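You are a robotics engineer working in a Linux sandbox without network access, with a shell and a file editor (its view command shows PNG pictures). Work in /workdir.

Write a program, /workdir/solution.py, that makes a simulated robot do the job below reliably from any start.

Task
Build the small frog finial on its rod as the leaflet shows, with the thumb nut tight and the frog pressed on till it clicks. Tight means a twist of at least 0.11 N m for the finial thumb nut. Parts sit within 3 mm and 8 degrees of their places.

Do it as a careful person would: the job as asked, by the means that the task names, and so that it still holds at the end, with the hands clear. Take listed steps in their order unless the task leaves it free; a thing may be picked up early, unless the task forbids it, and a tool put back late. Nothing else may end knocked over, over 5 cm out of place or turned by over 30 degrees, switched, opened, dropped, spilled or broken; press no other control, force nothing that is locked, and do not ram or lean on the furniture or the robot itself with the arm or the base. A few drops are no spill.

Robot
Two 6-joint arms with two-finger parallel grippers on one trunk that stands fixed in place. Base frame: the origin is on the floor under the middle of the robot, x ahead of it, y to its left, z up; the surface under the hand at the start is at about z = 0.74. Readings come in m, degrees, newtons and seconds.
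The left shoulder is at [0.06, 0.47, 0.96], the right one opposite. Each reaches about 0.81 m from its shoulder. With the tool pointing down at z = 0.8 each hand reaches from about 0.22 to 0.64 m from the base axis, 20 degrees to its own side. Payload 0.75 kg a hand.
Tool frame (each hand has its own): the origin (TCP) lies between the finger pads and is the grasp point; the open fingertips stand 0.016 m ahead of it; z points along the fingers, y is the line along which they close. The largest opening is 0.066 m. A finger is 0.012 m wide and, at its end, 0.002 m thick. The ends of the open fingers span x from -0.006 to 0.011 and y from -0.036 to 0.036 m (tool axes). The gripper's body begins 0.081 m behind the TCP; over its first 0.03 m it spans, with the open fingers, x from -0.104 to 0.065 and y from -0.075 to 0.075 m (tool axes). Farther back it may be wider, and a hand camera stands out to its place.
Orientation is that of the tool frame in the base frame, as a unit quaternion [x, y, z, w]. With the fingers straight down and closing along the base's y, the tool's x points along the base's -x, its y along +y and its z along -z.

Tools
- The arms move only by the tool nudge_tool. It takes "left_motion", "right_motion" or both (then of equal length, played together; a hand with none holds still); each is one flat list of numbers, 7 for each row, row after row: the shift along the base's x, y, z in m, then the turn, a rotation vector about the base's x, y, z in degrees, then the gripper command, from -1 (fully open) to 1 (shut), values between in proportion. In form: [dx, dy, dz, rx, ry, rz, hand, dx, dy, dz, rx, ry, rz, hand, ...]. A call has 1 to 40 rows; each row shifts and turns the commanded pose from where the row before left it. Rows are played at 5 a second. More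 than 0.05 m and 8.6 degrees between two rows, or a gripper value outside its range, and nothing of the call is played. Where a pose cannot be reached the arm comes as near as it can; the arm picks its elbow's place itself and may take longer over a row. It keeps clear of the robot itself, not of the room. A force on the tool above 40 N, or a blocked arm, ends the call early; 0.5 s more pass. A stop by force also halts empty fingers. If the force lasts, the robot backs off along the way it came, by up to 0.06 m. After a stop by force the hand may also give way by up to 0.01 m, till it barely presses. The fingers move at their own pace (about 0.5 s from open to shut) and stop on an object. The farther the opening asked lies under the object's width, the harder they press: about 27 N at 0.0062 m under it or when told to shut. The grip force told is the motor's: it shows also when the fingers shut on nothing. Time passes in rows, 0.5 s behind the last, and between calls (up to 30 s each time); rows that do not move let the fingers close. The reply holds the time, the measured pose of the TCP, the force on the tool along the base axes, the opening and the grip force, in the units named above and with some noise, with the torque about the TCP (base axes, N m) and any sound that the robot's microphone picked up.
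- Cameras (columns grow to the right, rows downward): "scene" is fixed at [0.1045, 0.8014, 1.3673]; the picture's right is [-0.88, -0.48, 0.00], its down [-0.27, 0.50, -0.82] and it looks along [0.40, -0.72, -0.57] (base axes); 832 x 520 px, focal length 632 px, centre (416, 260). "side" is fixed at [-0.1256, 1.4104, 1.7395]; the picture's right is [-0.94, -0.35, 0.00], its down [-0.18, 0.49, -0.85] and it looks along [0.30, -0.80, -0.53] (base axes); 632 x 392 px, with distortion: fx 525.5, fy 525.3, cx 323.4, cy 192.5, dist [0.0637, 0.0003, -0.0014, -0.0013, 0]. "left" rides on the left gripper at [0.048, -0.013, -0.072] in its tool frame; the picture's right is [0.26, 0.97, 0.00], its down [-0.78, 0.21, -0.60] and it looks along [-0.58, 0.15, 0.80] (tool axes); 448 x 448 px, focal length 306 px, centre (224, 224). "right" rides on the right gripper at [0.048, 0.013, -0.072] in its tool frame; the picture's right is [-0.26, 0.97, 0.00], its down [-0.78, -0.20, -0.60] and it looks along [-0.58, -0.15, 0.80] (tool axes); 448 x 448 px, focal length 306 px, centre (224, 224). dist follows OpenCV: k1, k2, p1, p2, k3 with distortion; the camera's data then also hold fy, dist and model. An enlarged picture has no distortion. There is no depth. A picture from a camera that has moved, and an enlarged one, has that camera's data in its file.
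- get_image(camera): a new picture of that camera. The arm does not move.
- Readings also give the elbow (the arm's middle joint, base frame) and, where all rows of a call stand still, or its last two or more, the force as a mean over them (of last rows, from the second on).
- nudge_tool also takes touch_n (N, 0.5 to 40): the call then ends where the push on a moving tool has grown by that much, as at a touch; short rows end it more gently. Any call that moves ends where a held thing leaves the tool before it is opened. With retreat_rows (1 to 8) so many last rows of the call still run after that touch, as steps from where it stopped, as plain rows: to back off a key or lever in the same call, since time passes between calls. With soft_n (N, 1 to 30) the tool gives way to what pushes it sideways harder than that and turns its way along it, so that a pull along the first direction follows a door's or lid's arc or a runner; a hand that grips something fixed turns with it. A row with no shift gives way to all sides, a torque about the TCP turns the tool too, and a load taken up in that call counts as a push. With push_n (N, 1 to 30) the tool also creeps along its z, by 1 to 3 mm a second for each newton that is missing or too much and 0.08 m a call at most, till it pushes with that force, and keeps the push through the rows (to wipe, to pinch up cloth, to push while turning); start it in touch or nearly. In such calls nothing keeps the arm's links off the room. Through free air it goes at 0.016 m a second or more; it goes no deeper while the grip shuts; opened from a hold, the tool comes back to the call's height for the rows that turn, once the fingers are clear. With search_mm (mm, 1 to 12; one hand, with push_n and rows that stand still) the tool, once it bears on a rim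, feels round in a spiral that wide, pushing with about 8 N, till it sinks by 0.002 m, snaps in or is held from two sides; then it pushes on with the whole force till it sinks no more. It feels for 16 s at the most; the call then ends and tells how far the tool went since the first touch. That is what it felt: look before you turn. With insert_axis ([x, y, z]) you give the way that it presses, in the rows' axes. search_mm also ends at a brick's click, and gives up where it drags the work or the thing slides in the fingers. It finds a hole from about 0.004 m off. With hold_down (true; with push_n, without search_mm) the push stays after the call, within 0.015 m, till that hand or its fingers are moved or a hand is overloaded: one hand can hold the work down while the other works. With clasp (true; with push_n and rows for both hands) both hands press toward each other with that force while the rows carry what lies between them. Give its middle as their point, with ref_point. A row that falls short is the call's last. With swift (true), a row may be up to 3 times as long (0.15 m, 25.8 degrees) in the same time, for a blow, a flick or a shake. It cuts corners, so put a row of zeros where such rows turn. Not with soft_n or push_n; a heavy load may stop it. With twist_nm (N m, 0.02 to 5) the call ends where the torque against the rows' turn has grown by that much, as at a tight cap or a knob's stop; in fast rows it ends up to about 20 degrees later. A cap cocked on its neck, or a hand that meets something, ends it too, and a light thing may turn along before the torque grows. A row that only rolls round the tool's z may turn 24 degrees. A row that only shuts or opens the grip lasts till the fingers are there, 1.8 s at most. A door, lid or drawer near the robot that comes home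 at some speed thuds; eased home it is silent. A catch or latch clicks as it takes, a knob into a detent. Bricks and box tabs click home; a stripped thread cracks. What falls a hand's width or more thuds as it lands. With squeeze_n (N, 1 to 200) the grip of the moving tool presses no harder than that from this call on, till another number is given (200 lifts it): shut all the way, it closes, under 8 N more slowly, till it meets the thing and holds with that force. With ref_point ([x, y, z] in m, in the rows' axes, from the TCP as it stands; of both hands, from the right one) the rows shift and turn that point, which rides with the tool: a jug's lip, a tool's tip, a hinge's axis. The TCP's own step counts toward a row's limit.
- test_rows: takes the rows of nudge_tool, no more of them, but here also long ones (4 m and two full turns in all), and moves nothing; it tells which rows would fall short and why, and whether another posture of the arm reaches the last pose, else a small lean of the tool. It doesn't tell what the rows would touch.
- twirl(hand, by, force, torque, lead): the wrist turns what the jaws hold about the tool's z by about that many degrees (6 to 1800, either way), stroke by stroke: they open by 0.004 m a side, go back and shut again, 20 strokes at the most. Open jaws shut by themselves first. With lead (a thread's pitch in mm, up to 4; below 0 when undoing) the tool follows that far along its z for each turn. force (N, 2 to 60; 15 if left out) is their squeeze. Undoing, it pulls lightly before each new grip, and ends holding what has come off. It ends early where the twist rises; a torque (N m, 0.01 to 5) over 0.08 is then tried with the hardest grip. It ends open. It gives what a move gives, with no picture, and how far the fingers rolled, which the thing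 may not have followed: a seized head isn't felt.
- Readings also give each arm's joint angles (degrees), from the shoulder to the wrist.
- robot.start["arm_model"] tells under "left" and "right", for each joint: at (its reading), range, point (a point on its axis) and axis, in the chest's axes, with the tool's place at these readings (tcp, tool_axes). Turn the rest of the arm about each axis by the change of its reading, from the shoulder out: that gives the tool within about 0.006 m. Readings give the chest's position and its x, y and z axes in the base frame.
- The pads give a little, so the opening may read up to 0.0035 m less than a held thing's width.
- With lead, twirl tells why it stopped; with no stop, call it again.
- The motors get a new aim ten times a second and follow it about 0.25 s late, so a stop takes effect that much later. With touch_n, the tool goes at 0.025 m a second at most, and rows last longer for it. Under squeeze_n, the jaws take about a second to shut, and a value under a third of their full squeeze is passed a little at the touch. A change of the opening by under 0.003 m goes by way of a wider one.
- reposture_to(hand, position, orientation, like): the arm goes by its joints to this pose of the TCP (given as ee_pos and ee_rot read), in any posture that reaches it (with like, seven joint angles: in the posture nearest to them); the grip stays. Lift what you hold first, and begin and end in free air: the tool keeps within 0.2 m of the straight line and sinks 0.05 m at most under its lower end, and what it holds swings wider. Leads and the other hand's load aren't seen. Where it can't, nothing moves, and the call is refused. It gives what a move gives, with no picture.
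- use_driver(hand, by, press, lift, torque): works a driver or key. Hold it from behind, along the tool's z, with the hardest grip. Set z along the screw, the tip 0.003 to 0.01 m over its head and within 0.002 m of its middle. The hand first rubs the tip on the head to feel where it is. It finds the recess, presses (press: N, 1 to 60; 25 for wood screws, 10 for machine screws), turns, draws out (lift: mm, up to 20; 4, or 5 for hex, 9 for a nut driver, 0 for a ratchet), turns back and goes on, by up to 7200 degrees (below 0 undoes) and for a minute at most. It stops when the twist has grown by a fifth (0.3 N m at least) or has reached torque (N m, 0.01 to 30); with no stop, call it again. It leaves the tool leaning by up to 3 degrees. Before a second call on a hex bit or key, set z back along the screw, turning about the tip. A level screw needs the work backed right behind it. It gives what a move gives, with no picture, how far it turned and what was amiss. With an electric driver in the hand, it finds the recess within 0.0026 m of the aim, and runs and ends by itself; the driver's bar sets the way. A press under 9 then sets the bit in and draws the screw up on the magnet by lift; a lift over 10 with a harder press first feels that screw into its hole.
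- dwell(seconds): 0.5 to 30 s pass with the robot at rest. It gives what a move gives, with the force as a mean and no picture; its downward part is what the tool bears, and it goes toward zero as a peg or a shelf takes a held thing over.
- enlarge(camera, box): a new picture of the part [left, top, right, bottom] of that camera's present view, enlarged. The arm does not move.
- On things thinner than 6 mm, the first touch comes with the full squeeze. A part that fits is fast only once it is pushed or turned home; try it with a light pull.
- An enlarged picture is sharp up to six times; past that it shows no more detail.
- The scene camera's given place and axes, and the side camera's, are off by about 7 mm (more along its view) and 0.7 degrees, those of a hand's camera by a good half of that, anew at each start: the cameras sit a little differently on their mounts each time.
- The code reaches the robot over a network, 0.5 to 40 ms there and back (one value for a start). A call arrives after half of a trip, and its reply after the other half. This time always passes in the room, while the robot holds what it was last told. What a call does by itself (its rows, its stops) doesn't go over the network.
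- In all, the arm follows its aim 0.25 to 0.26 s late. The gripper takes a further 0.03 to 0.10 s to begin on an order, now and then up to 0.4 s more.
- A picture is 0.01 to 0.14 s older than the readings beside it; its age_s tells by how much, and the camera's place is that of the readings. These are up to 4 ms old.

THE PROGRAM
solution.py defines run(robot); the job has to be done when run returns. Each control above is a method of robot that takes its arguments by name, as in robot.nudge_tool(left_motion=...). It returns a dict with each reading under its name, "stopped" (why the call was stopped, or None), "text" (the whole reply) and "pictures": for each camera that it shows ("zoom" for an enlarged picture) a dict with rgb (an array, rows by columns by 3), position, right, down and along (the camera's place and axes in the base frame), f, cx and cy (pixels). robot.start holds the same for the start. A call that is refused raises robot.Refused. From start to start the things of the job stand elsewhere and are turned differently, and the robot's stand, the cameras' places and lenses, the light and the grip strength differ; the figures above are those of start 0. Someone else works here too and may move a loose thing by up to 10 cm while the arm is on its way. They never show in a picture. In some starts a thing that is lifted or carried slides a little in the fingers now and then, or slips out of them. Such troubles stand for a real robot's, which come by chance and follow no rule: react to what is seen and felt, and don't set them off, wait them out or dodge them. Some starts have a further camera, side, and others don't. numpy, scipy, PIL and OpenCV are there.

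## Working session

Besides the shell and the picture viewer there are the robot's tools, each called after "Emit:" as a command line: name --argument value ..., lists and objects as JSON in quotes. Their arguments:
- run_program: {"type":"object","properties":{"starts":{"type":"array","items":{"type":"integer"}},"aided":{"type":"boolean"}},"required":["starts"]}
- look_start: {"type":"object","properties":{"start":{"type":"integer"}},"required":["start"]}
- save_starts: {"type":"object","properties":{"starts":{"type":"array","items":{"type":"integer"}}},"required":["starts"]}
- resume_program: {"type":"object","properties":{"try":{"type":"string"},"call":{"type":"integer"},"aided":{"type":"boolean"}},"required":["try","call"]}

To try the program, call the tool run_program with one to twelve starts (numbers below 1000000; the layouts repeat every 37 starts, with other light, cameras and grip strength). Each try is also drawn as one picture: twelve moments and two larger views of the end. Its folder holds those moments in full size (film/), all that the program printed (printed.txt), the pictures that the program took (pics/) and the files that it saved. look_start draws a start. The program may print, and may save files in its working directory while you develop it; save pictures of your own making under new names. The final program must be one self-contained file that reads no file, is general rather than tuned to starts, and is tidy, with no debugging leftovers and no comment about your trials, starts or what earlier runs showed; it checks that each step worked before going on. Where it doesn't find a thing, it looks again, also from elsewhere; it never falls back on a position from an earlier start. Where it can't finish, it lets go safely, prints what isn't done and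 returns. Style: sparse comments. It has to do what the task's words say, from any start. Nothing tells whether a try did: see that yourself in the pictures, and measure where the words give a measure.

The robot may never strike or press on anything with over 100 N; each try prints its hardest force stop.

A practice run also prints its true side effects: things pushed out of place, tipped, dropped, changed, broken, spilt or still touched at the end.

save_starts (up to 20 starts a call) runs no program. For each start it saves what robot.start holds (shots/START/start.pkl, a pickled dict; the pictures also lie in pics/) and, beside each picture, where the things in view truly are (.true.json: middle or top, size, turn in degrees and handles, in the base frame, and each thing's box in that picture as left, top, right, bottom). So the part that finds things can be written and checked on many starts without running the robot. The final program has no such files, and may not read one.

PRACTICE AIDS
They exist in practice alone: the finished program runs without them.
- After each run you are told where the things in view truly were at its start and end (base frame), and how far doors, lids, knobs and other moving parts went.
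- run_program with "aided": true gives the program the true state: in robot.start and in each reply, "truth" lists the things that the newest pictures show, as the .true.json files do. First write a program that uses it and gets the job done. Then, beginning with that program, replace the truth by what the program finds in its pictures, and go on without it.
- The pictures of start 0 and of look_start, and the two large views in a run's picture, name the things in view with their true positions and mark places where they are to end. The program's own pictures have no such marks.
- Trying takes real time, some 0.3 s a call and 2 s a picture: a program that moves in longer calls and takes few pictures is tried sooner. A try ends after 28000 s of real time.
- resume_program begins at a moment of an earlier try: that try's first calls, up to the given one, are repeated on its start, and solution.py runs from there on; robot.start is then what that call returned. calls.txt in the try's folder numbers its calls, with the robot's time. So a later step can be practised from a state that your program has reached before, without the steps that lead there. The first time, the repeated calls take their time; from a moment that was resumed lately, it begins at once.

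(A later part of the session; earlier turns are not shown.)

```bash
cd /workdir && cat src/i_find.py
```

```text
def board_fits(views):
    """For shifts by whole cells, how well the board's grey fills its outline in these views."""
    x, y = np.mgrid[-0.32:0.321:0.01, -0.545:0.546:0.01]
    points = np.c_[x.ravel(), y.ravel(), np.full(x.size, BOARD_Z)]
    votes, looks = np.zeros(x.size), np.zeros(x.size)
    for view in views:
        uv = view.project(points)
        seen = in_sight(view, uv, 8) & (norm(points - view.T[:3, 3], axis=1) < 0.6)
        logs = sample(view.logs, uv)
        off = norm(tint(logs - view.grey), axis=1)
        votes += seen * np.where(logs.max(1) < GLARE, np.clip((0.13 - off) / 0.05, -1, 1), -0.5)
        looks += seen
    shifts = CELL * np.array(list(itertools.product(range(-3, 4), range(-4, 5))))
    return [(np.sum((votes / np.maximum(looks, 1))[np.all(np.abs(points[:, :2] - s) < BOARD_HALF, 1)]), s) for s in shifts]


def centre_board(arms, views):
    """The grid repeats, so shift each arm's frame by the whole cells that suit its views and the other arm."""
    def merit(pair):
        first, second = (arm.errors[:2] - shift for arm, (_, shift) in zip(arms, pair))
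        return sum(fit - norm(shift) for fit, shift in pair) - 50 * (norm(first - second) / 0.025) ** 2

    own = [[view for view in views if view.fixed and view.arm is arm] for arm in arms]
    for arm, seen, (_, shift) in zip(arms, own, max(itertools.product(*map(board_fits, own)), key=merit)):
        arm.errors = arm.errors - np.r_[shift, np.zeros(16)]
        for view in seen:
            view.T = pose(view.T[:3, 3] - np.r_[shift, 0], view.T[:3, :3])


HUES = {"green": (-0.32, -0.65), "blue": (-0.19, 0.59), "brass": (0.29, -0.71), "orange": (0.21, -0.73), "teal": (-0.68, -0.04)}
SPOT_GRID = np.mgrid[-0.2:0.193:0.004, -0.6:0.601:0.004].T
SPOTS = np.dstack([SPOT_GRID, ground(SPOT_GRID)]).reshape(-1, 3)


def disc(radius):
    return cv2.getStructuringElement(cv2.MORPH_ELLIPSE, (2 * int(radius) + 1,) * 2)


def floor_plan(view):
    """For each pixel, where its ray meets the board's level."""
    return np.clip(view.on_level(np.mgrid[:view.size[0], :view.size[1]].T + 0.5, BOARD_Z)[..., :2], -1, 1)


def sunlight(view, light, radius):
    """For each pixel, the light on the ground there: what is left when bright things up to that radius are taken off."""
    plan = np.where(sees(view, SPOTS), sample(light, view.project(SPOTS)), 1)
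    plan = cv2.medianBlur(plan.reshape(SPOT_GRID.shape[:2]).astype(np.float32), 3)
    plan = np.maximum(cv2.morphologyEx(plan, cv2.MORPH_OPEN, disc(radius / 0.004 + 2)), 0)
    return sample(plan, (floor_plan(view) - SPOT_GRID[0, 0]) / 0.004 + 0.5)


def likeness(view, part):
    """For each pixel, from 0 to 1, how well it has the part's colour when set against the board's grey."""
    logs = cv2.GaussianBlur(view.logs, (0, 0), 1.0) - view.grey
    hue, light = logs[..., [0, 2]] - logs[..., [1]], logs.mean(2)
    if part.colour == "cream":
        light = light - sunlight(view, light, part.radius)
        return np.clip(light / 0.15 - 0.5, 0, 1) * np.clip((0.25 - norm(hue - [0.05, -0.05], axis=2)) / 0.1, 0, 1)
    along, palest = hue @ unit(np.array(HUES[part.colour])), 0.2
    askew = np.arccos(np.clip(along / (norm(hue, axis=2) + 1e-6), -1, 1))
    if part.colour in ("brass", "orange"):  # the table's wood has nearly their hue
        palest = np.where(np.all(np.abs(floor_plan(view)) < BOARD_HALF - 0.005, 2), 0.15, 0.38)
    return np.clip((along - palest) / 0.2, 0, 1) * np.clip((0.55 - askew) / 0.25, 0, 1)


def bores(view):
    """For each pixel, from 0 to 1, whether a small dark spot lies near."""
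    dark = cv2.morphologyEx(np.ascontiguousarray(view.soft[..., 0]), cv2.MORPH_BLACKHAT, disc(10))
    return cv2.dilate(np.clip(dark / 0.4 - 1, 0, 1), disc(3))


def colour_scores(part, views):
    """For each spot, how well the part's colour fills its body there, ends at its sides and has a bore in it."""
    level = 0.7 * part.height
    body = ring(part.radius * (0.3 if part is FROG else 0.7), level)[::9]
    total, looks = np.zeros(len(SPOTS)), np.zeros(len(SPOTS))
    for view in views:
        like = likeness(view, part).astype(np.float32)
        seen = sees(view, SPOTS + level * UP)
        spots = SPOTS[seen]
        aside = unit(np.cross(spots - view.T[:3, 3], UP))[:, None] * [[1], [-1]] * (part.radius + 0.005) + level * UP
        if seen.any():
            inner, outer = (sample(like, view.project(spots[:, None] + points)).mean(1) for points in (body, aside))
            bore = sample(bores(view), view.project(spots + part.height * UP)) if part.colour != "green" else 0
            total[seen] += inner * (1 + bore) - 0.7 * outer
            looks[seen] += 1
    return cv2.GaussianBlur((total / (looks + 0.3)).reshape(SPOT_GRID.shape[:2]), (0, 0), part.radius / 0.016).ravel()


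def sees(view, points):
    ahead = (points - view.T[:3, 3]) @ view.T[:3, 2]
    return (ahead > 0.05) & (norm(points - view.T[:3, 3], axis=1) < 0.55) & in_sight(view, view.project(points), 6)


def try_spot(part, spot, views):
    """The part's pose near that spot and the share of its edges met, in the views that show it best."""
    rim = spot + ring(part.radius, 0.01)[::6]
    views = sorted((view for view in views if sees(view, rim).mean() > 0.55),
                   key=lambda view: norm(view.T[:3, 3] - spot) / sees(view, rim).mean() ** 2)[:3]
    if not views:
        return pose(spot), 0.0
    spread = [0.01, 0.01, 0, 0, 0, 0.3 * (part is FROG)]
    yaws = ANGLES[::3] if part is FROG else [0]
    fits = [fit_shape(part, pose(spot, about(2, yaw)), views[:2], spread, [0.016, 0.016, 0]) for yaw in yaws]
    T = fit_shape(part, max(fits, key=lambda fit: fit[1])[0], views, spread)[0]
    fits = sorted((fit_shape(part, T, [view], np.multiply(spread, 0.2)) for view in views), key=lambda fit: -fit[1])
    return fits[0][0], float(np.mean([share for _, share in fits[:2]]))


def likely_spots(part, views, others):
    """Up to five spots, the best first, that have the part's colour and lie away from the others' places."""
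    scores, spots = colour_scores(part, views) * np.where(SPOTS[:, 2] < BOARD_Z, 0.6, 1), []
    for other, T in others.items():
        scores[norm(SPOTS - T[:3, 3], axis=1) < 0.7 * (part.radius + other.radius)] = 0
    while len(spots) < 5 and scores.max() > 0.17:
        spots.append(SPOTS[scores.argmax()])
        scores[norm(SPOTS - spots[-1], axis=1) < part.radius + 0.012] = 0
    return spots


def find_part(part, views, others):
    """Where these views show the part standing upright; or None."""
    views, best = [view for view in views if view.fixed], (None, 0.5 if part is BASE else 0.6)
    for spot in likely_spots(part, views, others):
        if best[1] < 0.64:
            best = max(best, try_spot(part, spot, views), key=lambda fit: fit[1])
    return best[0]


def resting(part, middle, R):
    """The pose of the part, turned by R, that rests on the ground with its middle over that spot."""
    T = pose([*middle[:2], BOARD_Z], R) @ pose(-part.middle)
    return raised(T, -headroom(apply(T, part.cloud)))


def flipped(part, T):
    return T @ pose(part.height * UP, about(1, np.pi))


def colour_map(part, view):
    """For each pixel, 1 on the part's colour, -1 off it, and 0 where other things are known to be."""
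    weights = np.float32(2 * likeness(view, part) - 1)
    for polygon in finger_polygons(view) + view.covers:
        cv2.fillConvexPoly(weights, np.int32(np.clip(polygon, -5000, 5000)), 0)
    return weights


def overlap(part, T, view, weights):
    """How well the part's silhouette lies on its colour, and the bore's mouth on a dark spot."""
    mask = np.zeros(weights.shape, np.uint8)
    for piece in part.pieces:
        uv = view.project(apply(T, piece))
        cv2.fillConvexPoly(mask, np.int32(16 * uv[hull(uv)] - 8), 1, shift=4)
    area = 3 * np.square(part.radius * view.f / norm(view.T[:3, 3] - apply(T, part.middle)))
    score = cv2.mean(weights, mask)[0] * cv2.countNonZero(mask) / area
    uv = view.project(apply(T, part.mouth(T, view)))
    if len(uv):
        inner, outer = (np.sort(sample(view.soft, uv.mean(0) + k * (uv - uv.mean(0)))[:, 0])[8] for k in (0.6, 2))
        score += 0.4 * (min(outer - inner, 0.5) - 0.1)
    return score


def ways_to_lie(part):
    """Orientations to try; the frog's begin with those in which it rests on level ground."""
    if part is FROG:
        ways = [(82, 0), (144, 0), (104, 66), (104, -66), (128, 156), (128, -156), (128, 180)]
        ways += itertools.product((30, 65, 100, 135), range(20, 360, 40))
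    else:
        ways = [(lean, 0) for lean in range(20, 161, 10)]
    return [np.eye(3), about(1, np.pi)] + [about(2, yaw) @ about(1, lean) @ about(2, spin) for lean, spin in np.radians(ways)
                                           for yaw in ANGLES[::4 if part is FROG else 2]]


def any_pose(part, spot, views, propped):
    """How the part lies near that spot, whichever way up, and raised if something may prop it there; or None."""
    maps = [colour_map(part, view) for view in views]

    def score(T):
        return np.mean([overlap(part, T, view, weights) for view, weights in zip(views, maps)])

    def lying(middle, R):
        T = resting(part, middle, R)
        return raised(T, propped * max(middle[2] - apply(T, part.middle)[2], 0))

    def climb(middle, R):
        def at(x):
            return lying(middle + 0.005 * np.r_[x[:2], x[5:].sum()], turn(0.2 * x[2:5]) @ R)

        start = {"initial_simplex": np.eye(6 + propped, 5 + propped) - 0.2, "maxfev": 110 + 50 * propped}
        return at(minimize(lambda x: -score(at(x)), np.zeros(5 + propped), method="Nelder-Mead", options=start).x)

    spot = spot + (0.01 + part.height / 2) * UP
    for count in (4, 12):
        turns = sorted(ways_to_lie(part), key=lambda R: -score(lying(spot, R)))[:count]
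        poses = [climb(spot, R) for R in turns]
        spot = apply(max(poses, key=score), part.middle)
    poses += [lying(spot, R) for R in turns]
    spread = [0.003, 0.003, 0.003 if propped else 0.001, 0.1, 0.1, 0.1]
    fits = [fit_shape(part, T, views, spread, [0.003, 0.003, 0.002]) for T in poses]
    fits = [fit for fit in fits if 0.12 < lean_of(fit[0]) < np.pi - 0.12 or headroom(apply(fit[0], part.cloud)) > 0.005]
    flat = [try_spot(part, resting(part, spot, np.eye(3))[:3, 3], views)[0], resting(part, spot, about(1, np.pi))]
    fits += [fit_shape(part, T, views, [0.003, 0.003, 0, 0, 0, 0.1], [0.004, 0.004, 0]) for T in flat]
    T, share = max(fits, key=lambda fit: fit[1] + score(fit[0]) + 0.06 * upright(fit[0]))
    if share < (0.37 if part is FROG else 0.42) or score(T) < 0.15:
        return None
    return flipped(part, T) if part in REVERSIBLE and T[2, 2] < 0 else T


def countersunk(view, mouth):
    """Whether this enlarged view shows a countersink round the bore's mouth, as the parts have on their undersides."""
    centres = mouth + np.mgrid[-20:21, -20:21, :1].reshape(3, -1).T[:, None] * 0.0001
    soft = cv2.GaussianBlur(view.logs, (0, 0), 1.5)
    inner, outer, beyond = (sample(soft, view.project(centres + ring(r, 0))) for r in (0.00545, 0.00585, 0.00625))
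    step, rest = norm(inner - outer, axis=2), norm(outer - beyond, axis=2)
    return np.mean((step - rest) / (step + rest + 0.02), 1).max() > 0.53
```

```bash
cd /workdir && sed -n 1,340p src/j_job.py
```

```text
ORDER = [PLINTH, SPOOL, BEAD, CUP, BALL, COLLAR, NUT, PAD, FROG]
SEAT = dict(zip(ORDER, BOARD_Z + 0.02 + np.cumsum([0] + [part.height for part in ORDER[:-1]])))
ROD_TOP = BOARD_Z + FOOT.height
LEAD = 0.00125 / (2 * np.pi)
TIGHT = 0.22  # twice the twist asked, since the reading holds the joints' friction too
GRIP_LEVEL = {SPOOL: 0.027, CUP: 0.011, BALL: 0.025, FROG: 0.0106}
PAD_POINT = np.array([0.003, 0.0, 0.0095])
NUT_POINT = np.array([0.0, 0.0, 0.012])
TILTS = np.radians(np.arange(0, 51, 2.5))
PUTTING_SPOTS = np.array(list(itertools.product(np.arange(-0.135, 0.14, 0.0225), np.arange(-0.3, 0.31, 0.025), [BOARD_Z])))
# Places to look from with the left hand (x, y, heading, tilt); the right hand's are their mirror images.
STATIONS = [[(-0.16, 0.1, 0.0, 0.0), (-0.16, 0.33, 0.0, 0.0), (-0.05, 0.2, 1.2, 0.0),
             (-0.02, 0.26, 0.3, -0.2), (-0.04, 0.1, -0.4, 0.0), (-0.08, 0.26, -1.3, 0.3)],
            [(-0.12, 0.0, -0.9, 0.1), (-0.12, 0.2, 0.0, 0.3), (-0.14, 0.3, 1.0, 0.0),
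             (0.04, 0.36, 0.0, 0.2), (0.05, 0.2, -0.5, 0.3), (0.02, 0.05, -0.8, 0.3)]]


def grip_on(part, place, heading, tilt):
    """The tool's pose with its pads on the part's widest band and its fingertips just off the board."""
    axes = tool_axes(heading, tilt)
    level = max(GRIP_LEVEL.get(part, 0), 0.001 + 0.0051 * (np.cos(tilt) + abs(np.sin(tilt))))
    return pose(apply(place, [-0.0009 * (part is FROG), 0, level]) - axes @ PAD_POINT, axes)


def grip_cost(arm, T, gap, posts, limit=np.inf):
    """Cost of reaching down to T; infinite where it cannot be done, or not below that limit."""
    cost = strain(arm, T)
    if cost < limit:
        cost += strain(arm, raised(T, 0.065))
    free = room(arm, T, gap, posts) if cost < limit else 0
    return np.inf if free < 0.006 else cost + 3 * max(1 - free / 0.025, 0) ** 2


def fallen(place):
    """Whether a part in that place is tipped over, or lies on top of another thing."""
    return not upright(place) or 0.004 < place[2, 3] - BOARD_Z < 0.06


def opening(part):
    return min(2 * part.radius + 0.016, OPEN)


def cheapest(options):
    return min(options, key=lambda option: option[0])


def reaching(part, spot, ways):
    """The cheapest of those ways (cost, arm, tilt and more), with the strain of holding the part at that spot."""
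    best = np.inf, *ways[0][1:]
    for cost, arm, tilt, *more in ways:
        if cost < best[0] and norm(spot - arm.shoulder()) < 0.63 + 0.2 * tilt:
            cost += strain(arm, grip_on(part, pose(spot), arm.heading(spot), tilt))
            best = cheapest([best, (cost, arm, tilt, *more)])
    return best


class Job:
    """Keeps the places of the things on the board, the parts on the rod, and the load: arm, part, pose in the tool."""

    def __init__(self, robot):
        self.rig = Rig(robot)
        self.arms = list(self.rig.arms.values())
        self.places, self.built, self.to_do, self.failed_grips = {}, [], list(ORDER), []
        self.load, self.picked_from, self.left_at = None, None, np.eye(4)
        self.axes, self.nut_threaded = dict.fromkeys(ORDER, UP), False

    def on_rod(self, z, yaw=0.0):
        return pose([*self.places[FOOT][:2, 3], z], about(2, yaw))

    def off_rod(self, point):
        return point - self.on_rod(point[2])[:3, 3]

    def posts(self, but=None):
        if FOOT not in self.places:
            return np.array([(0, 0, 1, ROD_TOP)])
        axis = self.places[FOOT][:2, 3]
        posts = [(*axis, FOOT.radius, BOARD_Z + BASE.height), (*axis, 0.04, SEAT[PLINTH]), (*axis, 0.004, ROD_TOP)]
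        posts += [(*axis, part.radius, SEAT[part] + part.height) for part in self.built]
        return np.array(posts + [post(part, T) for part, T in self.places.items() if part not in (FOOT, but)])

    def go(self, arm, goal):
        carried = apply(self.load[2], self.load[1].cloud[::5]) if self.holds(arm) else None
        for T in route(arm, goal, self.posts(), carried):
            stop = arm.glide(T)
            if stop:
                raise Trouble(f"the {arm.name} arm was stopped on its way ({stop})")

    def holds(self, arm):
        return self.load is not None and self.load[0] is arm

    def park(self, arm):
        point = arm.shoulder() + [0.27, -0.03 * arm.side, 0.1]
        if norm(arm.tool()[:3, 3] - point) > 0.04:
            self.go(arm, pose(point, tool_axes(arm.heading(point))))

    def travel(self, arm, goal):
        for other in self.arms:
            if other is not arm:
                self.park(other)
        self.go(arm, goal)

    def survey(self, arm, stations):
        views = []
        for x, y, heading, tilt in stations:
            self.travel(arm, overhead(arm, pose([x, y * arm.side, 1.01], tool_axes(heading * arm.side, tilt)), 0))
            views.append(arm.look())
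        return views

    def get_bearings(self, arm, views):
        """Tie the arm to the board and its camera to its fingers, adding to the views."""
        for stations in STATIONS:
            for half in (stations[:3], stations[3:]):
                views += self.survey(arm, half)
                centre_board(self.arms, views)
            if arm.fixes >= 4 and calibrate_fingers(arm, [view for view in views if view.arm is arm]):
                return
        raise Trouble(f"the {arm.name} hand does not make out the board and its own fingers")

    def take_stock(self, views, parts):
        """Update the places of the foot and of those parts, as far as the views show them."""
        found = {}
        for part in [FOOT] + parts:
            place = find_part(BASE if part is FOOT else part, views, found)
            if place is not None:
                found[part] = self.places[part] = place
            if part is FOOT and FOOT in self.places:
                for view in views:
                    view.covers = self.stack_shadows(view)

    def stack_shadows(self, view):
        return [shadow(part, self.on_rod(SEAT[part]), view) for part in self.built]

    def face(self, arm, point, distance, side=0.0):
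        """Go to where the hand's camera sees that point just beyond the fingertips."""
        sight = arm.eye[:3, 3] + distance * unit(TIP - arm.eye[:3, 3])
        options = []
        for tilt, swing in itertools.product(np.arange(0, 1.2, 0.1), np.arange(-1.4, 1.5, 0.35)):
            axes = tool_axes(arm.heading(point) + swing, tilt)
            T = pose(point - axes @ sight, axes)
            tight = max(1 - room(arm, T, OPEN, self.posts()) / 0.035, 0)
            awry = 0.5 * abs(tilt - 0.2) + (abs(side) + 0.2) * abs(swing - side)
            options.append((strain(arm, T) + 30 * tight + awry, T))
        self.travel(arm, cheapest(options)[1])

    def look_at(self, arm, point, distance, side=0.0):
        self.face(arm, point, distance, side)
        return arm.look()

    def loose(self):
        return {part: T for part, T in self.places.items() if part is not FOOT}

    def covered(self, part, views):
        """The views with the known things masked out; the foot, on which the part may lie, only if they look alike."""
        things = [*self.loose().items()] + [(BASE, self.places[FOOT])] * (part.colour == FOOT.colour)
        for view in views:
            view.covers = self.stack_shadows(view) + [shadow(thing, T, view) for thing, T in things]
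        return views

    def seek(self, part, views):
        """Place the part, whichever way up it lies, by close looks at the spots where the views show its colour."""
        self.places.pop(part, None)
        for spot in likely_spots(part, self.covered(part, views), self.loose()):
            arm = min(self.arms, key=lambda arm: norm(arm.shoulder() - spot))
            distance = 0.19 if norm(self.off_rod(spot)) > 0.11 else 0.27
            close = [self.look_at(arm, spot + 0.01 * UP, distance, side) for side in (1.4, 0, -1.4)]
            propped = apart(spot[None], self.posts()) < part.radius
            place = any_pose(part, spot, self.covered(part, close), int(propped))
            if place is not None and norm(self.off_rod(apply(place, part.middle))) > 0.012:
                self.places[part] = place
                if part in REVERSIBLE and self.ends_swapped(part, arm):
                    self.places[part] = flipped(part, place)
                self.axes[part] = self.places[part][:3, 2]
                break

    def ends_swapped(self, part, arm):
        """Tell the like ends of a part apart: by the countersink if that can be seen, else by the axis expected."""
        place = self.places[part]
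        if part is NUT or not upright(place):
            return place[:3, 2] @ self.axes[part] < 0
        mouth = apply(place, part.height * UP)
        self.face(arm, mouth, 0.15, 0.7)
        return countersunk(arm.zoom(mouth), mouth)

    def refit(self, part, view, level, span):
        """Update the place of the part, which rests at that level, from a close view."""
        T = raised(self.places[part], level - self.places[part][2, 3])
        spans = [span, span, 0 if view.fixed else 0.002]
        T, share = fit_shape(part, T, [view], spans + [0, 0, 0.2 * (part is FROG)], spans)
        if share < (0.42 if upright(T) else 0.3):
            raise Trouble(f"the {part.name} is not seen where it was")
        self.places[part] = T

    def free_arms(self):
        """The arms that hold nothing, the one whose hand is nearest to the rod first."""
        return sorted((arm for arm in self.arms if not self.holds(arm)),
                      key=lambda arm: norm((arm.tool() - self.on_rod(ROD_TOP))[:3, 3]))

    def see_foot(self, arm):
        view = self.look_at(arm, self.on_rod(BOARD_Z + 0.06)[:3, 3], 0.28)
        view.covers = self.stack_shadows(view)
        self.refit(FOOT, view, BOARD_Z, 0.008)
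        view.covers = []
        return view

    def lowest(self, part, tilt):
        """How far down the rod the part can be carried before the rod's tip nears the palm."""
        grip = grip_on(part, np.eye(4), 0, tilt)
        return max(SEAT[part], ROD_TOP - apply(grip, PAD_POINT)[2] - (0.074 + PAD_POINT[2]) / np.cos(tilt))

    def threading(self, part, arm, tilt):
        """Cost and heading of the best way to bring the part over the rod with that tilt."""
        ahead = arm.heading(self.on_rod(0)[:3, 3])
        return min((sum(strain(arm, grip_on(part, self.on_rod(z), heading, tilt))
                        for z in (ROD_TOP + 0.026, self.lowest(part, tilt))), heading)
                   for heading in ahead + np.radians([0, -20, 20, -40, 40]))

    def shunned(self, T):
        return 2 * sum(norm(T - failed) < 0.4 for failed in self.failed_grips)

    def gripping(self, part, place, arm, tilt, headings):
        """Cost and heading of the best grip on the upright part with that tilt."""
        best, posts = (np.inf, 0.0), self.posts(part)
        for heading in headings:
            T = grip_on(part, place, heading, tilt)
            best = min(best, (self.shunned(T) + grip_cost(arm, T, opening(part), posts, best[0]), heading))
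        return best

    def headings(self, place, arm, across_knees):
        if across_knees:
            return yaw_of(place) + np.array([0, np.pi])
        return arm.heading(place[:3, 3]) + np.radians(np.arange(-165, 166, 15))

    def rod_costs(self, part):
        """The arms and tilts with which the part can go onto the rod, the cheapest first."""
        options = [(3 * tilt + 10 * max(tilt - 0.6, 0) + self.threading(part, arm, tilt)[0], arm, tilt)
                   for arm, tilt in itertools.product(self.arms, TILTS)]
        options = sorted((option for option in options if option[0] < np.inf), key=lambda option: option[0])
        if not options:
            raise Trouble("the rod is out of reach")
        return options

    def plan(self, part, place, rod_costs, limit=np.inf):
        """Cost, arm, tilt and heading of the best grip from which the part can go straight onto the rod."""
        best = limit, None, 0.0, 0.0
        for cost, arm, tilt in rod_costs:
            if cost < best[0]:
                more, heading = self.gripping(part, place, arm, tilt, self.headings(place, arm, part is FROG))
                best = cheapest([best, (cost + more, arm, tilt, heading)])
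        return best

    def plan_relay(self, part, rod_costs):
        """Cost of the grip that it leads to, grip, and new place for moving the part to a handier spot."""
        here, posts, grips, spots = self.places[part], self.posts(part), [], []
        for arm, tilt, across_knees in itertools.product(self.arms, TILTS, {False, part is FROG}):
            cost, heading = self.gripping(part, here, arm, tilt, self.headings(here, arm, across_knees))
            if cost < np.inf:
                grips.append((cost + 3 * tilt - 1.5 * across_knees, arm, tilt, heading))
        if not grips:
            raise Trouble(f"the {part.name} is out of reach")
        for spot in PUTTING_SPOTS:
            clear = apart(spot[None], posts) - part.radius
            if clear > 0.01:
                giving, afar = reaching(part, spot, grips), norm(spot - rod_costs[0][1].shoulder())
                fixed = 0.5 * giving[0] + 60 * max(0.03 - clear, 0) + 3 * abs(afar - 0.47)
                spots.append((fixed + min(reaching(part, spot, rod_costs[::2])[0], 20 + 30 * afar), fixed, afar, spot, giving))
        best = np.inf, None
        for _, fixed, afar, spot, (_, arm, tilt, heading) in sorted(spots, key=lambda spot: spot[0])[:40]:
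            for ahead in arm.heading(spot) + np.array([0, -0.5, 0.5, -1, 1, -1.5, 1.5]):
                place = pose(spot, about(2, yaw_of(here) + ahead - heading))
                cost = fixed + 0.5 * self.gripping(part, place, arm, tilt, [ahead])[0]
                if cost < best[0]:
                    after = self.plan(part, place, rod_costs, min(best[0] - cost, 20 + 30 * afar))[0]
                    if cost + after < best[0] - 0.01:
                        best = cost + after, (after, (arm, grip_on(part, here, heading, tilt)), place)
        if best[1] is None:
            raise Trouble(f"no spot is free for the {part.name}")
        return best[1]

    def plan_righting(self, part):
        """Arm and grip with the jaws' line square to the fallen part's axis, and the tilt that rights it."""
        here, best = self.places[part], (np.inf,)
        axis, posts = here[:3, 2], self.posts(part) - [0, 0, 0.002, 0.005]
        band = apply(here, part.middle if part is FROG else GRIP_LEVEL.get(part, part.height / 2) * UP)
        tips = np.vstack([finger_corners(opening(part), side, 0) for side in (1, -1)])
        for heading, tilt in itertools.product(np.arctan2(axis[1], axis[0]) + ANGLES[::4], np.r_[TILTS, -TILTS]):
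            axes = tool_axes(heading, tilt)
            askew = np.arcsin(np.clip(axes[:, 1] @ axis, -1, 1))
            axes = turn(askew * unit(np.cross(axis, axes[:, 1]))) @ axes
            T, upright_tilt = pose(band - axes @ PAD_POINT, axes), np.arctan2(*(-axis @ axes)[::2])
            least = max(0.001 - headroom(apply(T, tips)), 0)
            for arm, lift in itertools.product(self.arms, least + np.array([0, 0.002, 0.004])):
                cost = abs(tilt) + 4 * abs(upright_tilt) + 2 * (upright_tilt < -1) + 6 * abs(askew) + 300 * lift
                if abs(askew) < 0.5 and lift < 0.006 and cost < best[0]:
                    cost += self.shunned(T) + grip_cost(arm, raised(T, lift), opening(part), posts, best[0] - cost)
                    best = cheapest([best, (cost, arm, raised(T, lift), upright_tilt)])
        if best[0] == np.inf:
            raise Trouble(f"the fallen {part.name} cannot be gripped")
        return best[1:]

    def plan_release(self, part, arm, held, upright_tilt):
        """Where to let the held part go, as near upright as the hand can lean, so that it settles onto its base."""
        posts, best = self.posts(part), (np.inf, None)
        spots = [(apart(spot[None], posts) - part.radius, spot) for spot in PUTTING_SPOTS[::3]]
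        for tilt in np.clip(upright_tilt, -1.4, 1.4) - np.sign(upright_tilt) * np.arange(0, 0.7, 0.05):
            T = pose([0, 0, 0], tool_axes(0, tilt))
            low, palm = apply(T @ held, part.cloud)[:, 2].min(), apply(T, PALM)[:, 2].min()
            drop = max(low - palm + 0.012, 0)
            lean = abs(upright_tilt - tilt)
            for (clear, spot), heading in itertools.product(spots, ANGLES[::6]):
                cost = 4 * lean + 30 * max(lean - 1.2, 0) + 70 * drop + 40 * max(0.03 + 0.03 * lean - clear, 0)
                if clear > 0.015 and cost < best[0]:
                    T = pose(spot + (drop - low) * UP, tool_axes(heading, tilt))
                    cost += 4 * abs(spot[0]) + grip_cost(arm, T, opening(part), posts, best[0] - cost)
                    best = cheapest([best, (cost, T @ held)])
        if best[1] is None:
            raise Trouble(f"no spot is free for the {part.name}")
        return best[1]

    def turn_up(self, part, arm, grip, upright_tilt):
        place = self.plan_release(part, arm, inv(grip) @ self.places[part], upright_tilt)
        self.pick(part, arm, grip)
        self.put_down(place)
        self.axes[part] = place[:3, 2]
        self.withdraw(arm)
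        self.seek(part, [self.look_at(arm, apply(place, part.middle), 0.26)])

    def pick(self, part, arm, T):
        on_part, level = inv(self.places[part]) @ T, self.places[part][2, 3]

        def grip():
            return self.places[part] @ on_part

        self.failed_grips.append(T)
        out = self.off_rod(apply(self.places[part], part.middle))
        beside_rod = 0.012 < norm(out) < 0.08
        outside = overhead(arm, pose(0.04 * unit(out)) @ raised(T, 0.065), 0)
        self.travel(arm, outside if beside_rod else raised(T, 0.065))
        if beside_rod:
```

```bash
cd /workdir && sed -n 341,680p src/j_job.py
```

```text
            arm.glide(raised(T, 0.065), 0.06)
        self.refit(part, arm.look(), level, 0.008)
        arm.aim_gap(opening(part))
        above = post(part, self.places[part])[3] + 0.006 - apply(grip(), TIP)[2]
        arm.glide(raised(grip(), above), 0.06)
        self.refit(part, arm.look(), level, 0.004)
        arm.settle(raised(grip(), above), PAD_POINT, across=0.0012, along=0.004, tries=3)
        arm.glide(raised(grip(), 0.004), 0.03)
        if arm.settle(grip(), PAD_POINT, across=0.0015, along=0.0012, tries=3)[2] > 0.005:
            raise Trouble(f"the fingers do not get down beside the {part.name}")
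        self.failed_grips.pop()
        lifted = raised(grip(), 0.065)
        arm.set_gap(0, squeeze_n=200)
        held = inv(arm.tool()) @ self.places[part]
        held[1, 3] = 0
        self.load, self.picked_from = (arm, part, held), self.places.pop(part)
        for goal in [lifted, outside] if beside_rod else [lifted]:
            arm.glide(goal, 0.08)
        if arm.value("finger_gap") < 0.01:
            raise Trouble(f"the {part.name} is not in the hand")

    def put_down(self, place):
        arm, part, held = self.load
        T = place @ inv(held)
        self.travel(arm, raised(T, 0.065))
        arm.look()
        arm.glide(raised(T, 0.008), 0.05)
        arm.settle(raised(T, 0.004), held[:3, 3], across=0.003, along=0.0015, tries=2)
        arm.glide(raised(T, -0.001), 0.02, 0)
        self.let_go(post(part, place)[3] + 0.025)
        self.places[part] = place

    def let_go(self, height):
        arm, part, held = self.load
        self.load, self.left_at = None, arm.tool() @ held
        arm.set_gap(opening(part))
        arm.glide(raised(arm.tool(), max(height - apply(arm.tool(), TIP)[2], 0.01)), 0.08)
        arm.aim_gap(OPEN)

    def fetch(self, part):
        """Take the part in a grip that suits the rod, by way of a handier spot if need be; returns the tilt."""
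        rod_costs = self.rod_costs(part)
        for _ in range(4):
            cost, arm, tilt, heading = self.plan(part, self.places[part], rod_costs)
            if cost > rod_costs[0][0] + 1.5:
                after, how, place = self.plan_relay(part, rod_costs)
                if cost == np.inf or after < cost - 1.5:
                    self.pick(part, *how)
                    self.put_down(place)
                    continue
            self.pick(part, arm, grip_on(part, self.places[part], heading, tilt))
            self.in_hand(arm.look())
            return tilt
        raise Trouble(f"no good grip was found on the {part.name}")

    def in_hand(self, view):
        """Update the held part's pose in the tool."""
        arm, part, held = self.load
        tool = view.T @ inv(arm.eye)
        T, share = fit_shape(part, tool @ held, [view], [0.003] * 3 + [0.03] * 3, [0.005] * 3)
        if share < (0.3 if part is FROG else 0.45) or view.gap < 0.01:
            raise Trouble(f"the {part.name} is not seen in the hand as it was gripped")
        view.covers.append(shadow(part, T, view))
        self.load = arm, part, inv(tool) @ T

    def held_at(self):
        return self.load[0].tool() @ self.load[2]

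    def over_rod(self, axes, z):
        """The tool's pose near those axes that has the held part upright on the rod's axis at height z."""
        held = self.load[2]
        axes = turn(np.cross(axes @ held[:3, 2], UP)) @ axes
        return pose(self.on_rod(z)[:3, 3] - axes @ held[:3, 3], axes)

    def check_rod(self, view):
        """Whatever shows of the finial past the held part has to be where it was."""
        for part in self.built[::-1] + [FOOT]:
            T = self.on_rod(SEAT.get(part, BOARD_Z))
            T, share = fit_shape(part, T, [view], [0.001, 0.001, 0, 0, 0, 0], [0.003, 0.003, 0])
            if share > 0.42:
                return
            view.covers.append(shadow(part, T, view))
        raise Trouble("the foot is not seen where it was")

    def hover(self, axes):
        """Centre the held part just over the rod's tip."""
        arm = self.load[0]
        for _ in range(4):
            arm.glide(self.over_rod(axes, ROD_TOP + 0.006), 0.03)
            arm.settle(self.over_rod(axes, ROD_TOP + 0.005), self.load[2][:3, 3], along=0.003, tries=4)
            self.in_hand(arm.look())
            if norm((self.held_at() - self.on_rod(ROD_TOP))[:2, 3]) < 0.001:
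                break

    def thread(self, tilt):
        """Bring the held part onto the rod's tip; returns the tool's axes there."""
        arm, part, _ = self.load
        axes = tool_axes(self.threading(part, arm, tilt)[1], tilt)
        self.travel(arm, self.over_rod(axes, ROD_TOP + 0.022))
        for _ in range(4):
            view = arm.look()
            self.in_hand(view)
            self.check_rod(view)
            self.hover(axes)
            for depth in (0.007, 0.013):
                arm.glide(self.over_rod(axes, ROD_TOP - depth), 0.02, 0)
                if self.held_at()[2, 3] < ROD_TOP - 0.0045:
                    return axes
            arm.glide(self.over_rod(axes, ROD_TOP + 0.02), 0.04)
        raise Trouble(f"the {part.name} does not go onto the rod")

    def slide_down(self, axes, tilt):
        arm, part, _ = self.load
        end = SEAT[NUT] + 0.007 if part is NUT else self.lowest(part, tilt) + 0.001
        for z in [z for z in ROD_TOP - np.array([0.022, 0.04, 0.065]) if z > end + 0.004] + [end]:
            arm.glide(self.over_rod(axes, z), 0.03, 0)

    def press(self, axes):
        """Aim the held frog ever deeper, which the soft joints turn into a growing push, until it has clicked."""
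        for depth in np.arange(0.015, 0.06, 0.004):
            self.load[0].glide(self.over_rod(axes, ROD_TOP - depth), 0.02, 0)
            if self.rig.clicks:
                return self.load[0].glide(self.over_rod(axes, SEAT[FROG] - 0.002), 0.03, 0)
        raise Trouble("the frog does not click")

    def put_on(self, part):
        for _ in range(5):
            if part in self.places and fallen(self.places[part]):
                self.turn_up(part, *self.plan_righting(part))
        if part not in self.places or fallen(self.places[part]):
            raise Trouble(f"the {part.name} does not stand upright")
        tilt = self.fetch(part)
        self.rig.clicks = 0
        axes = self.thread(tilt)
        if part is FROG:
            self.press(axes)
        else:
            self.slide_down(axes, tilt)
        self.let_go(max(ROD_TOP, SEAT[part] + part.height) + 0.015)

    def seen_on_rod(self, part):
        """The part's pose on the rod, or None where neither hand sees it there."""
        for arm in self.free_arms():
            view = self.see_foot(arm)
            T = self.on_rod(SEAT[part] + 0.006 * (part is NUT), yaw_of(self.left_at))
            T, share = fit_shape(part, T, [view], [0.0005, 0.0005, 0.008, 0, 0, 0.1 * (part is FROG)], [0, 0, 0.008])
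            if share > (0.45 if part.colour == FOOT.colour else 0.52):
                return T
        return None

    def rise_on_rod(self, part):
        T = self.seen_on_rod(part)
        if T is None:
            raise Trouble(f"the {part.name} is not seen on the rod")
        return T[2, 3] - SEAT[part]

    def take_off_nut(self):
        _, arm, tilt = self.rod_costs(NUT)[0]
        self.built.remove(NUT)
        self.places[NUT] = self.on_rod(SEAT[NUT])
        heading = self.threading(NUT, arm, tilt)[1]
        self.turn_up(NUT, arm, grip_on(NUT, raised(self.places[NUT], 0.001), heading, tilt), tilt)

    def rise_on_thread(self):
        """The nut's ends look alike, but upside down it drops past the thread; then it is taken off to be turned."""
        rise = self.rise_on_rod(NUT)
        self.nut_threaded |= rise > 0.003
        if not self.nut_threaded:
            self.take_off_nut()
            self.axes[NUT] = -UP
            raise Trouble("the thumb nut is upside down")
        return rise

    def nut_grip(self, arm, tilt, rise, roll=0.0, swing=0.0, point=NUT_POINT):
        middle = self.on_rod(SEAT[NUT] + rise + 0.0056 + 0.0035 * np.sin(tilt))[:3, 3]
        axes = tool_axes(arm.heading(middle) + swing, tilt, roll)
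        return pose(middle - axes @ point, axes)

    def see_nut(self, arm, rise):
        arm.play([], 2)
        T = self.on_rod(SEAT[NUT] + rise)
        T, share = fit_shape(NUT, T, [arm.look()], [0.001, 0.001, 0.0005, 0, 0, 0], [0.004, 0.004, 0.001])
        if share < 0.35:
            raise Trouble("the thumb nut is not seen between the fingers")
        self.places[FOOT][:2, 3] = T[:2, 3]
        return T[2, 3] - SEAT[NUT]

    def run_down(self, arm, tilt, rise):
        """Spin the nut nearly home by rolling the wrist, in strokes as short as the hand's tilt demands."""
        sweep = np.arcsin(0.174 / max(np.sin(tilt), 0.2))
        self.travel(arm, raised(self.nut_grip(arm, tilt, rise, -sweep), 0.035))
        arm.set_gap(0.036)
        arm.glide(raised(self.nut_grip(arm, tilt, rise, -sweep), 0.01), 0.04)
        for stroke in range(int(35 / sweep)):
            if stroke % int(1.2 / sweep) == 0:
                rise = self.see_nut(arm, rise)
            if rise - 2 * sweep * LEAD < 0.0006:
                return
            arm.settle(self.nut_grip(arm, tilt, rise, -sweep), NUT_POINT, across=0.001, along=0.0016, tries=5)
            arm.set_gap(0, squeeze_n=12)
            arm.roll(2 * sweep, 0.35)
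            twist = arm.twist()
            arm.set_gap(0.036)
            arm.roll(-2 * sweep, 0.4)
            rise -= 2 * sweep * LEAD
            if twist > 0.11 and rise < 0.002:
                return
        raise Trouble("the thumb nut does not run down its thread")

    def tighten(self, arm, tilt):
        """Turn on about the rod, in small steps with the full grip, until the twist is well over the one asked."""
        point, twists = NUT_POINT + [0.003, 0, 0], [0.0] * 6
        for _ in range(30):
            arm.glide(self.nut_grip(arm, tilt, 0.0005, 0, 0.27, point), 0.03)
            self.see_nut(arm, 0.0005)
            arm.settle(self.nut_grip(arm, tilt, 0, 0, 0.27, point), point, across=0.0008, along=0.0013)
            arm.set_gap(0, squeeze_n=200)
            gripped = apply(arm.tool(), point)
            for _ in range(6):
                arm.swing(-0.09, point)
                twists.append(arm.twist() / np.cos(tilt))
                if np.mean(twists[-2:]) > TIGHT or np.mean(twists[-6:]) > 0.75 * TIGHT:
                    return arm.set_gap(0.036)
                if norm((apply(arm.tool(), point) - gripped)[:2]) > 0.003:
                    break
            arm.set_gap(0.036)
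        raise Trouble("the thumb nut does not get tight")

    def screw(self, rise):
        _, arm, tilt = cheapest((3 * tilt + strain(arm, self.nut_grip(arm, tilt, rise)), arm, tilt)
                                for arm, tilt in itertools.product(self.arms, TILTS))
        self.run_down(arm, tilt, rise)
        self.tighten(arm, tilt)
        arm.glide(raised(arm.tool(), 0.045), 0.06)
        arm.aim_gap(OPEN)

    def seat(self, part):
        self.built = ORDER[:ORDER.index(part) + 1]
        if part is NUT:
            self.screw(self.rise_on_thread())
        rise = self.rise_on_rod(part)
        if rise > 0.0025:
            raise Trouble(f"the {part.name} stands {rise * 1000:.0f} mm above its seat")

    def withdraw(self, arm):
        """Lift the hand clear of everything; it keeps only a load that it still has."""
        arm.play([], 3)
        if self.holds(arm) and arm.value("finger_gap") < 0.01:
            self.load = None
        if not self.holds(arm):
            arm.set_gap(arm.value("finger_gap") + 0.012)
        if arm.tool()[2, 3] < 0.98:
            arm.glide(overhead(arm, arm.tool(), arm.tool()[2, 3] + 0.05), 0.05)
            self.park(arm)
        if not self.holds(arm):
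            arm.aim_gap(OPEN)

    def recover(self, part, stations):
        """Get clear, look the board over anew, set down what is still held, and find the part again."""
        for arm in self.arms:
            self.withdraw(arm)
        self.built = ORDER[:ORDER.index(part)]
        self.places.pop(part, None)
        views = [view for arm in self.free_arms() for view in self.survey(arm, stations)]
        self.take_stock(views, self.to_do[1:] if self.load else self.to_do)
        if self.load:
            arm = self.load[0]
            self.put_down(self.picked_from)
            self.withdraw(arm)
            views = [self.look_at(arm, self.picked_from[:3, 3], 0.26)]
        on_rod = None if part in self.places else self.seen_on_rod(part)
        if on_rod is None:
            self.seek(part, views)
            self.see_foot(self.free_arms()[0])
        elif part is FROG and not self.rig.clicks:
            self.places[part] = on_rod

    def mount(self, part):
        self.failed_grips = []
        for attempt in range(9):
            try:
                if attempt:
                    self.recover(part, STATIONS[(attempt - 1) % 2])
                if part in self.places:
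                    self.put_on(part)
                return self.seat(part)
            except Trouble as trouble:
                print(f"Attempt {attempt + 1} with the {part.name}: {trouble}.")
        raise Trouble(f"the {part.name} could not be fitted")

    def set_out(self):
        views = []
        for arm in self.arms:
            arm.locate(arm.view(self.rig.robot.start["pictures"][arm.name]))
        for arm in self.arms:
            self.get_bearings(arm, views)
        for attempt in range(3):
            if attempt:
                views = [view for arm in self.arms for view in self.survey(arm, STATIONS[attempt % 2])]
            self.take_stock(views, ORDER)
            for part in ORDER:
                if FOOT in self.places and part not in self.places:
                    self.seek(part, views)
            if all(part in self.places for part in [FOOT] + ORDER):
                break
        if FOOT not in self.places:
            raise Trouble("the foot is not found")
        self.see_foot(min(self.arms, key=lambda arm: norm(arm.shoulder() - self.on_rod(0)[:3, 3])))

    def build(self):
        self.set_out()
        while self.to_do:
            self.mount(self.to_do[0])
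            self.to_do.pop(0)

    def leave(self):
        for arm in self.arms:
            self.withdraw(arm)
        if self.load:
            self.put_down(self.picked_from)
        for arm in self.arms:
            self.park(arm)


def run(robot):
    job = Job(robot)
    for stage in (job.build, job.leave):
        try:
            stage()
        except Trouble as trouble:
            print(f"Gave up: {trouble}.")
    if job.to_do:
        print("Not done: " + ", ".join(part.name for part in job.to_do) + ".")
    else:
        print("The finial is built, with the thumb nut tight and the frog clicked on.")
```

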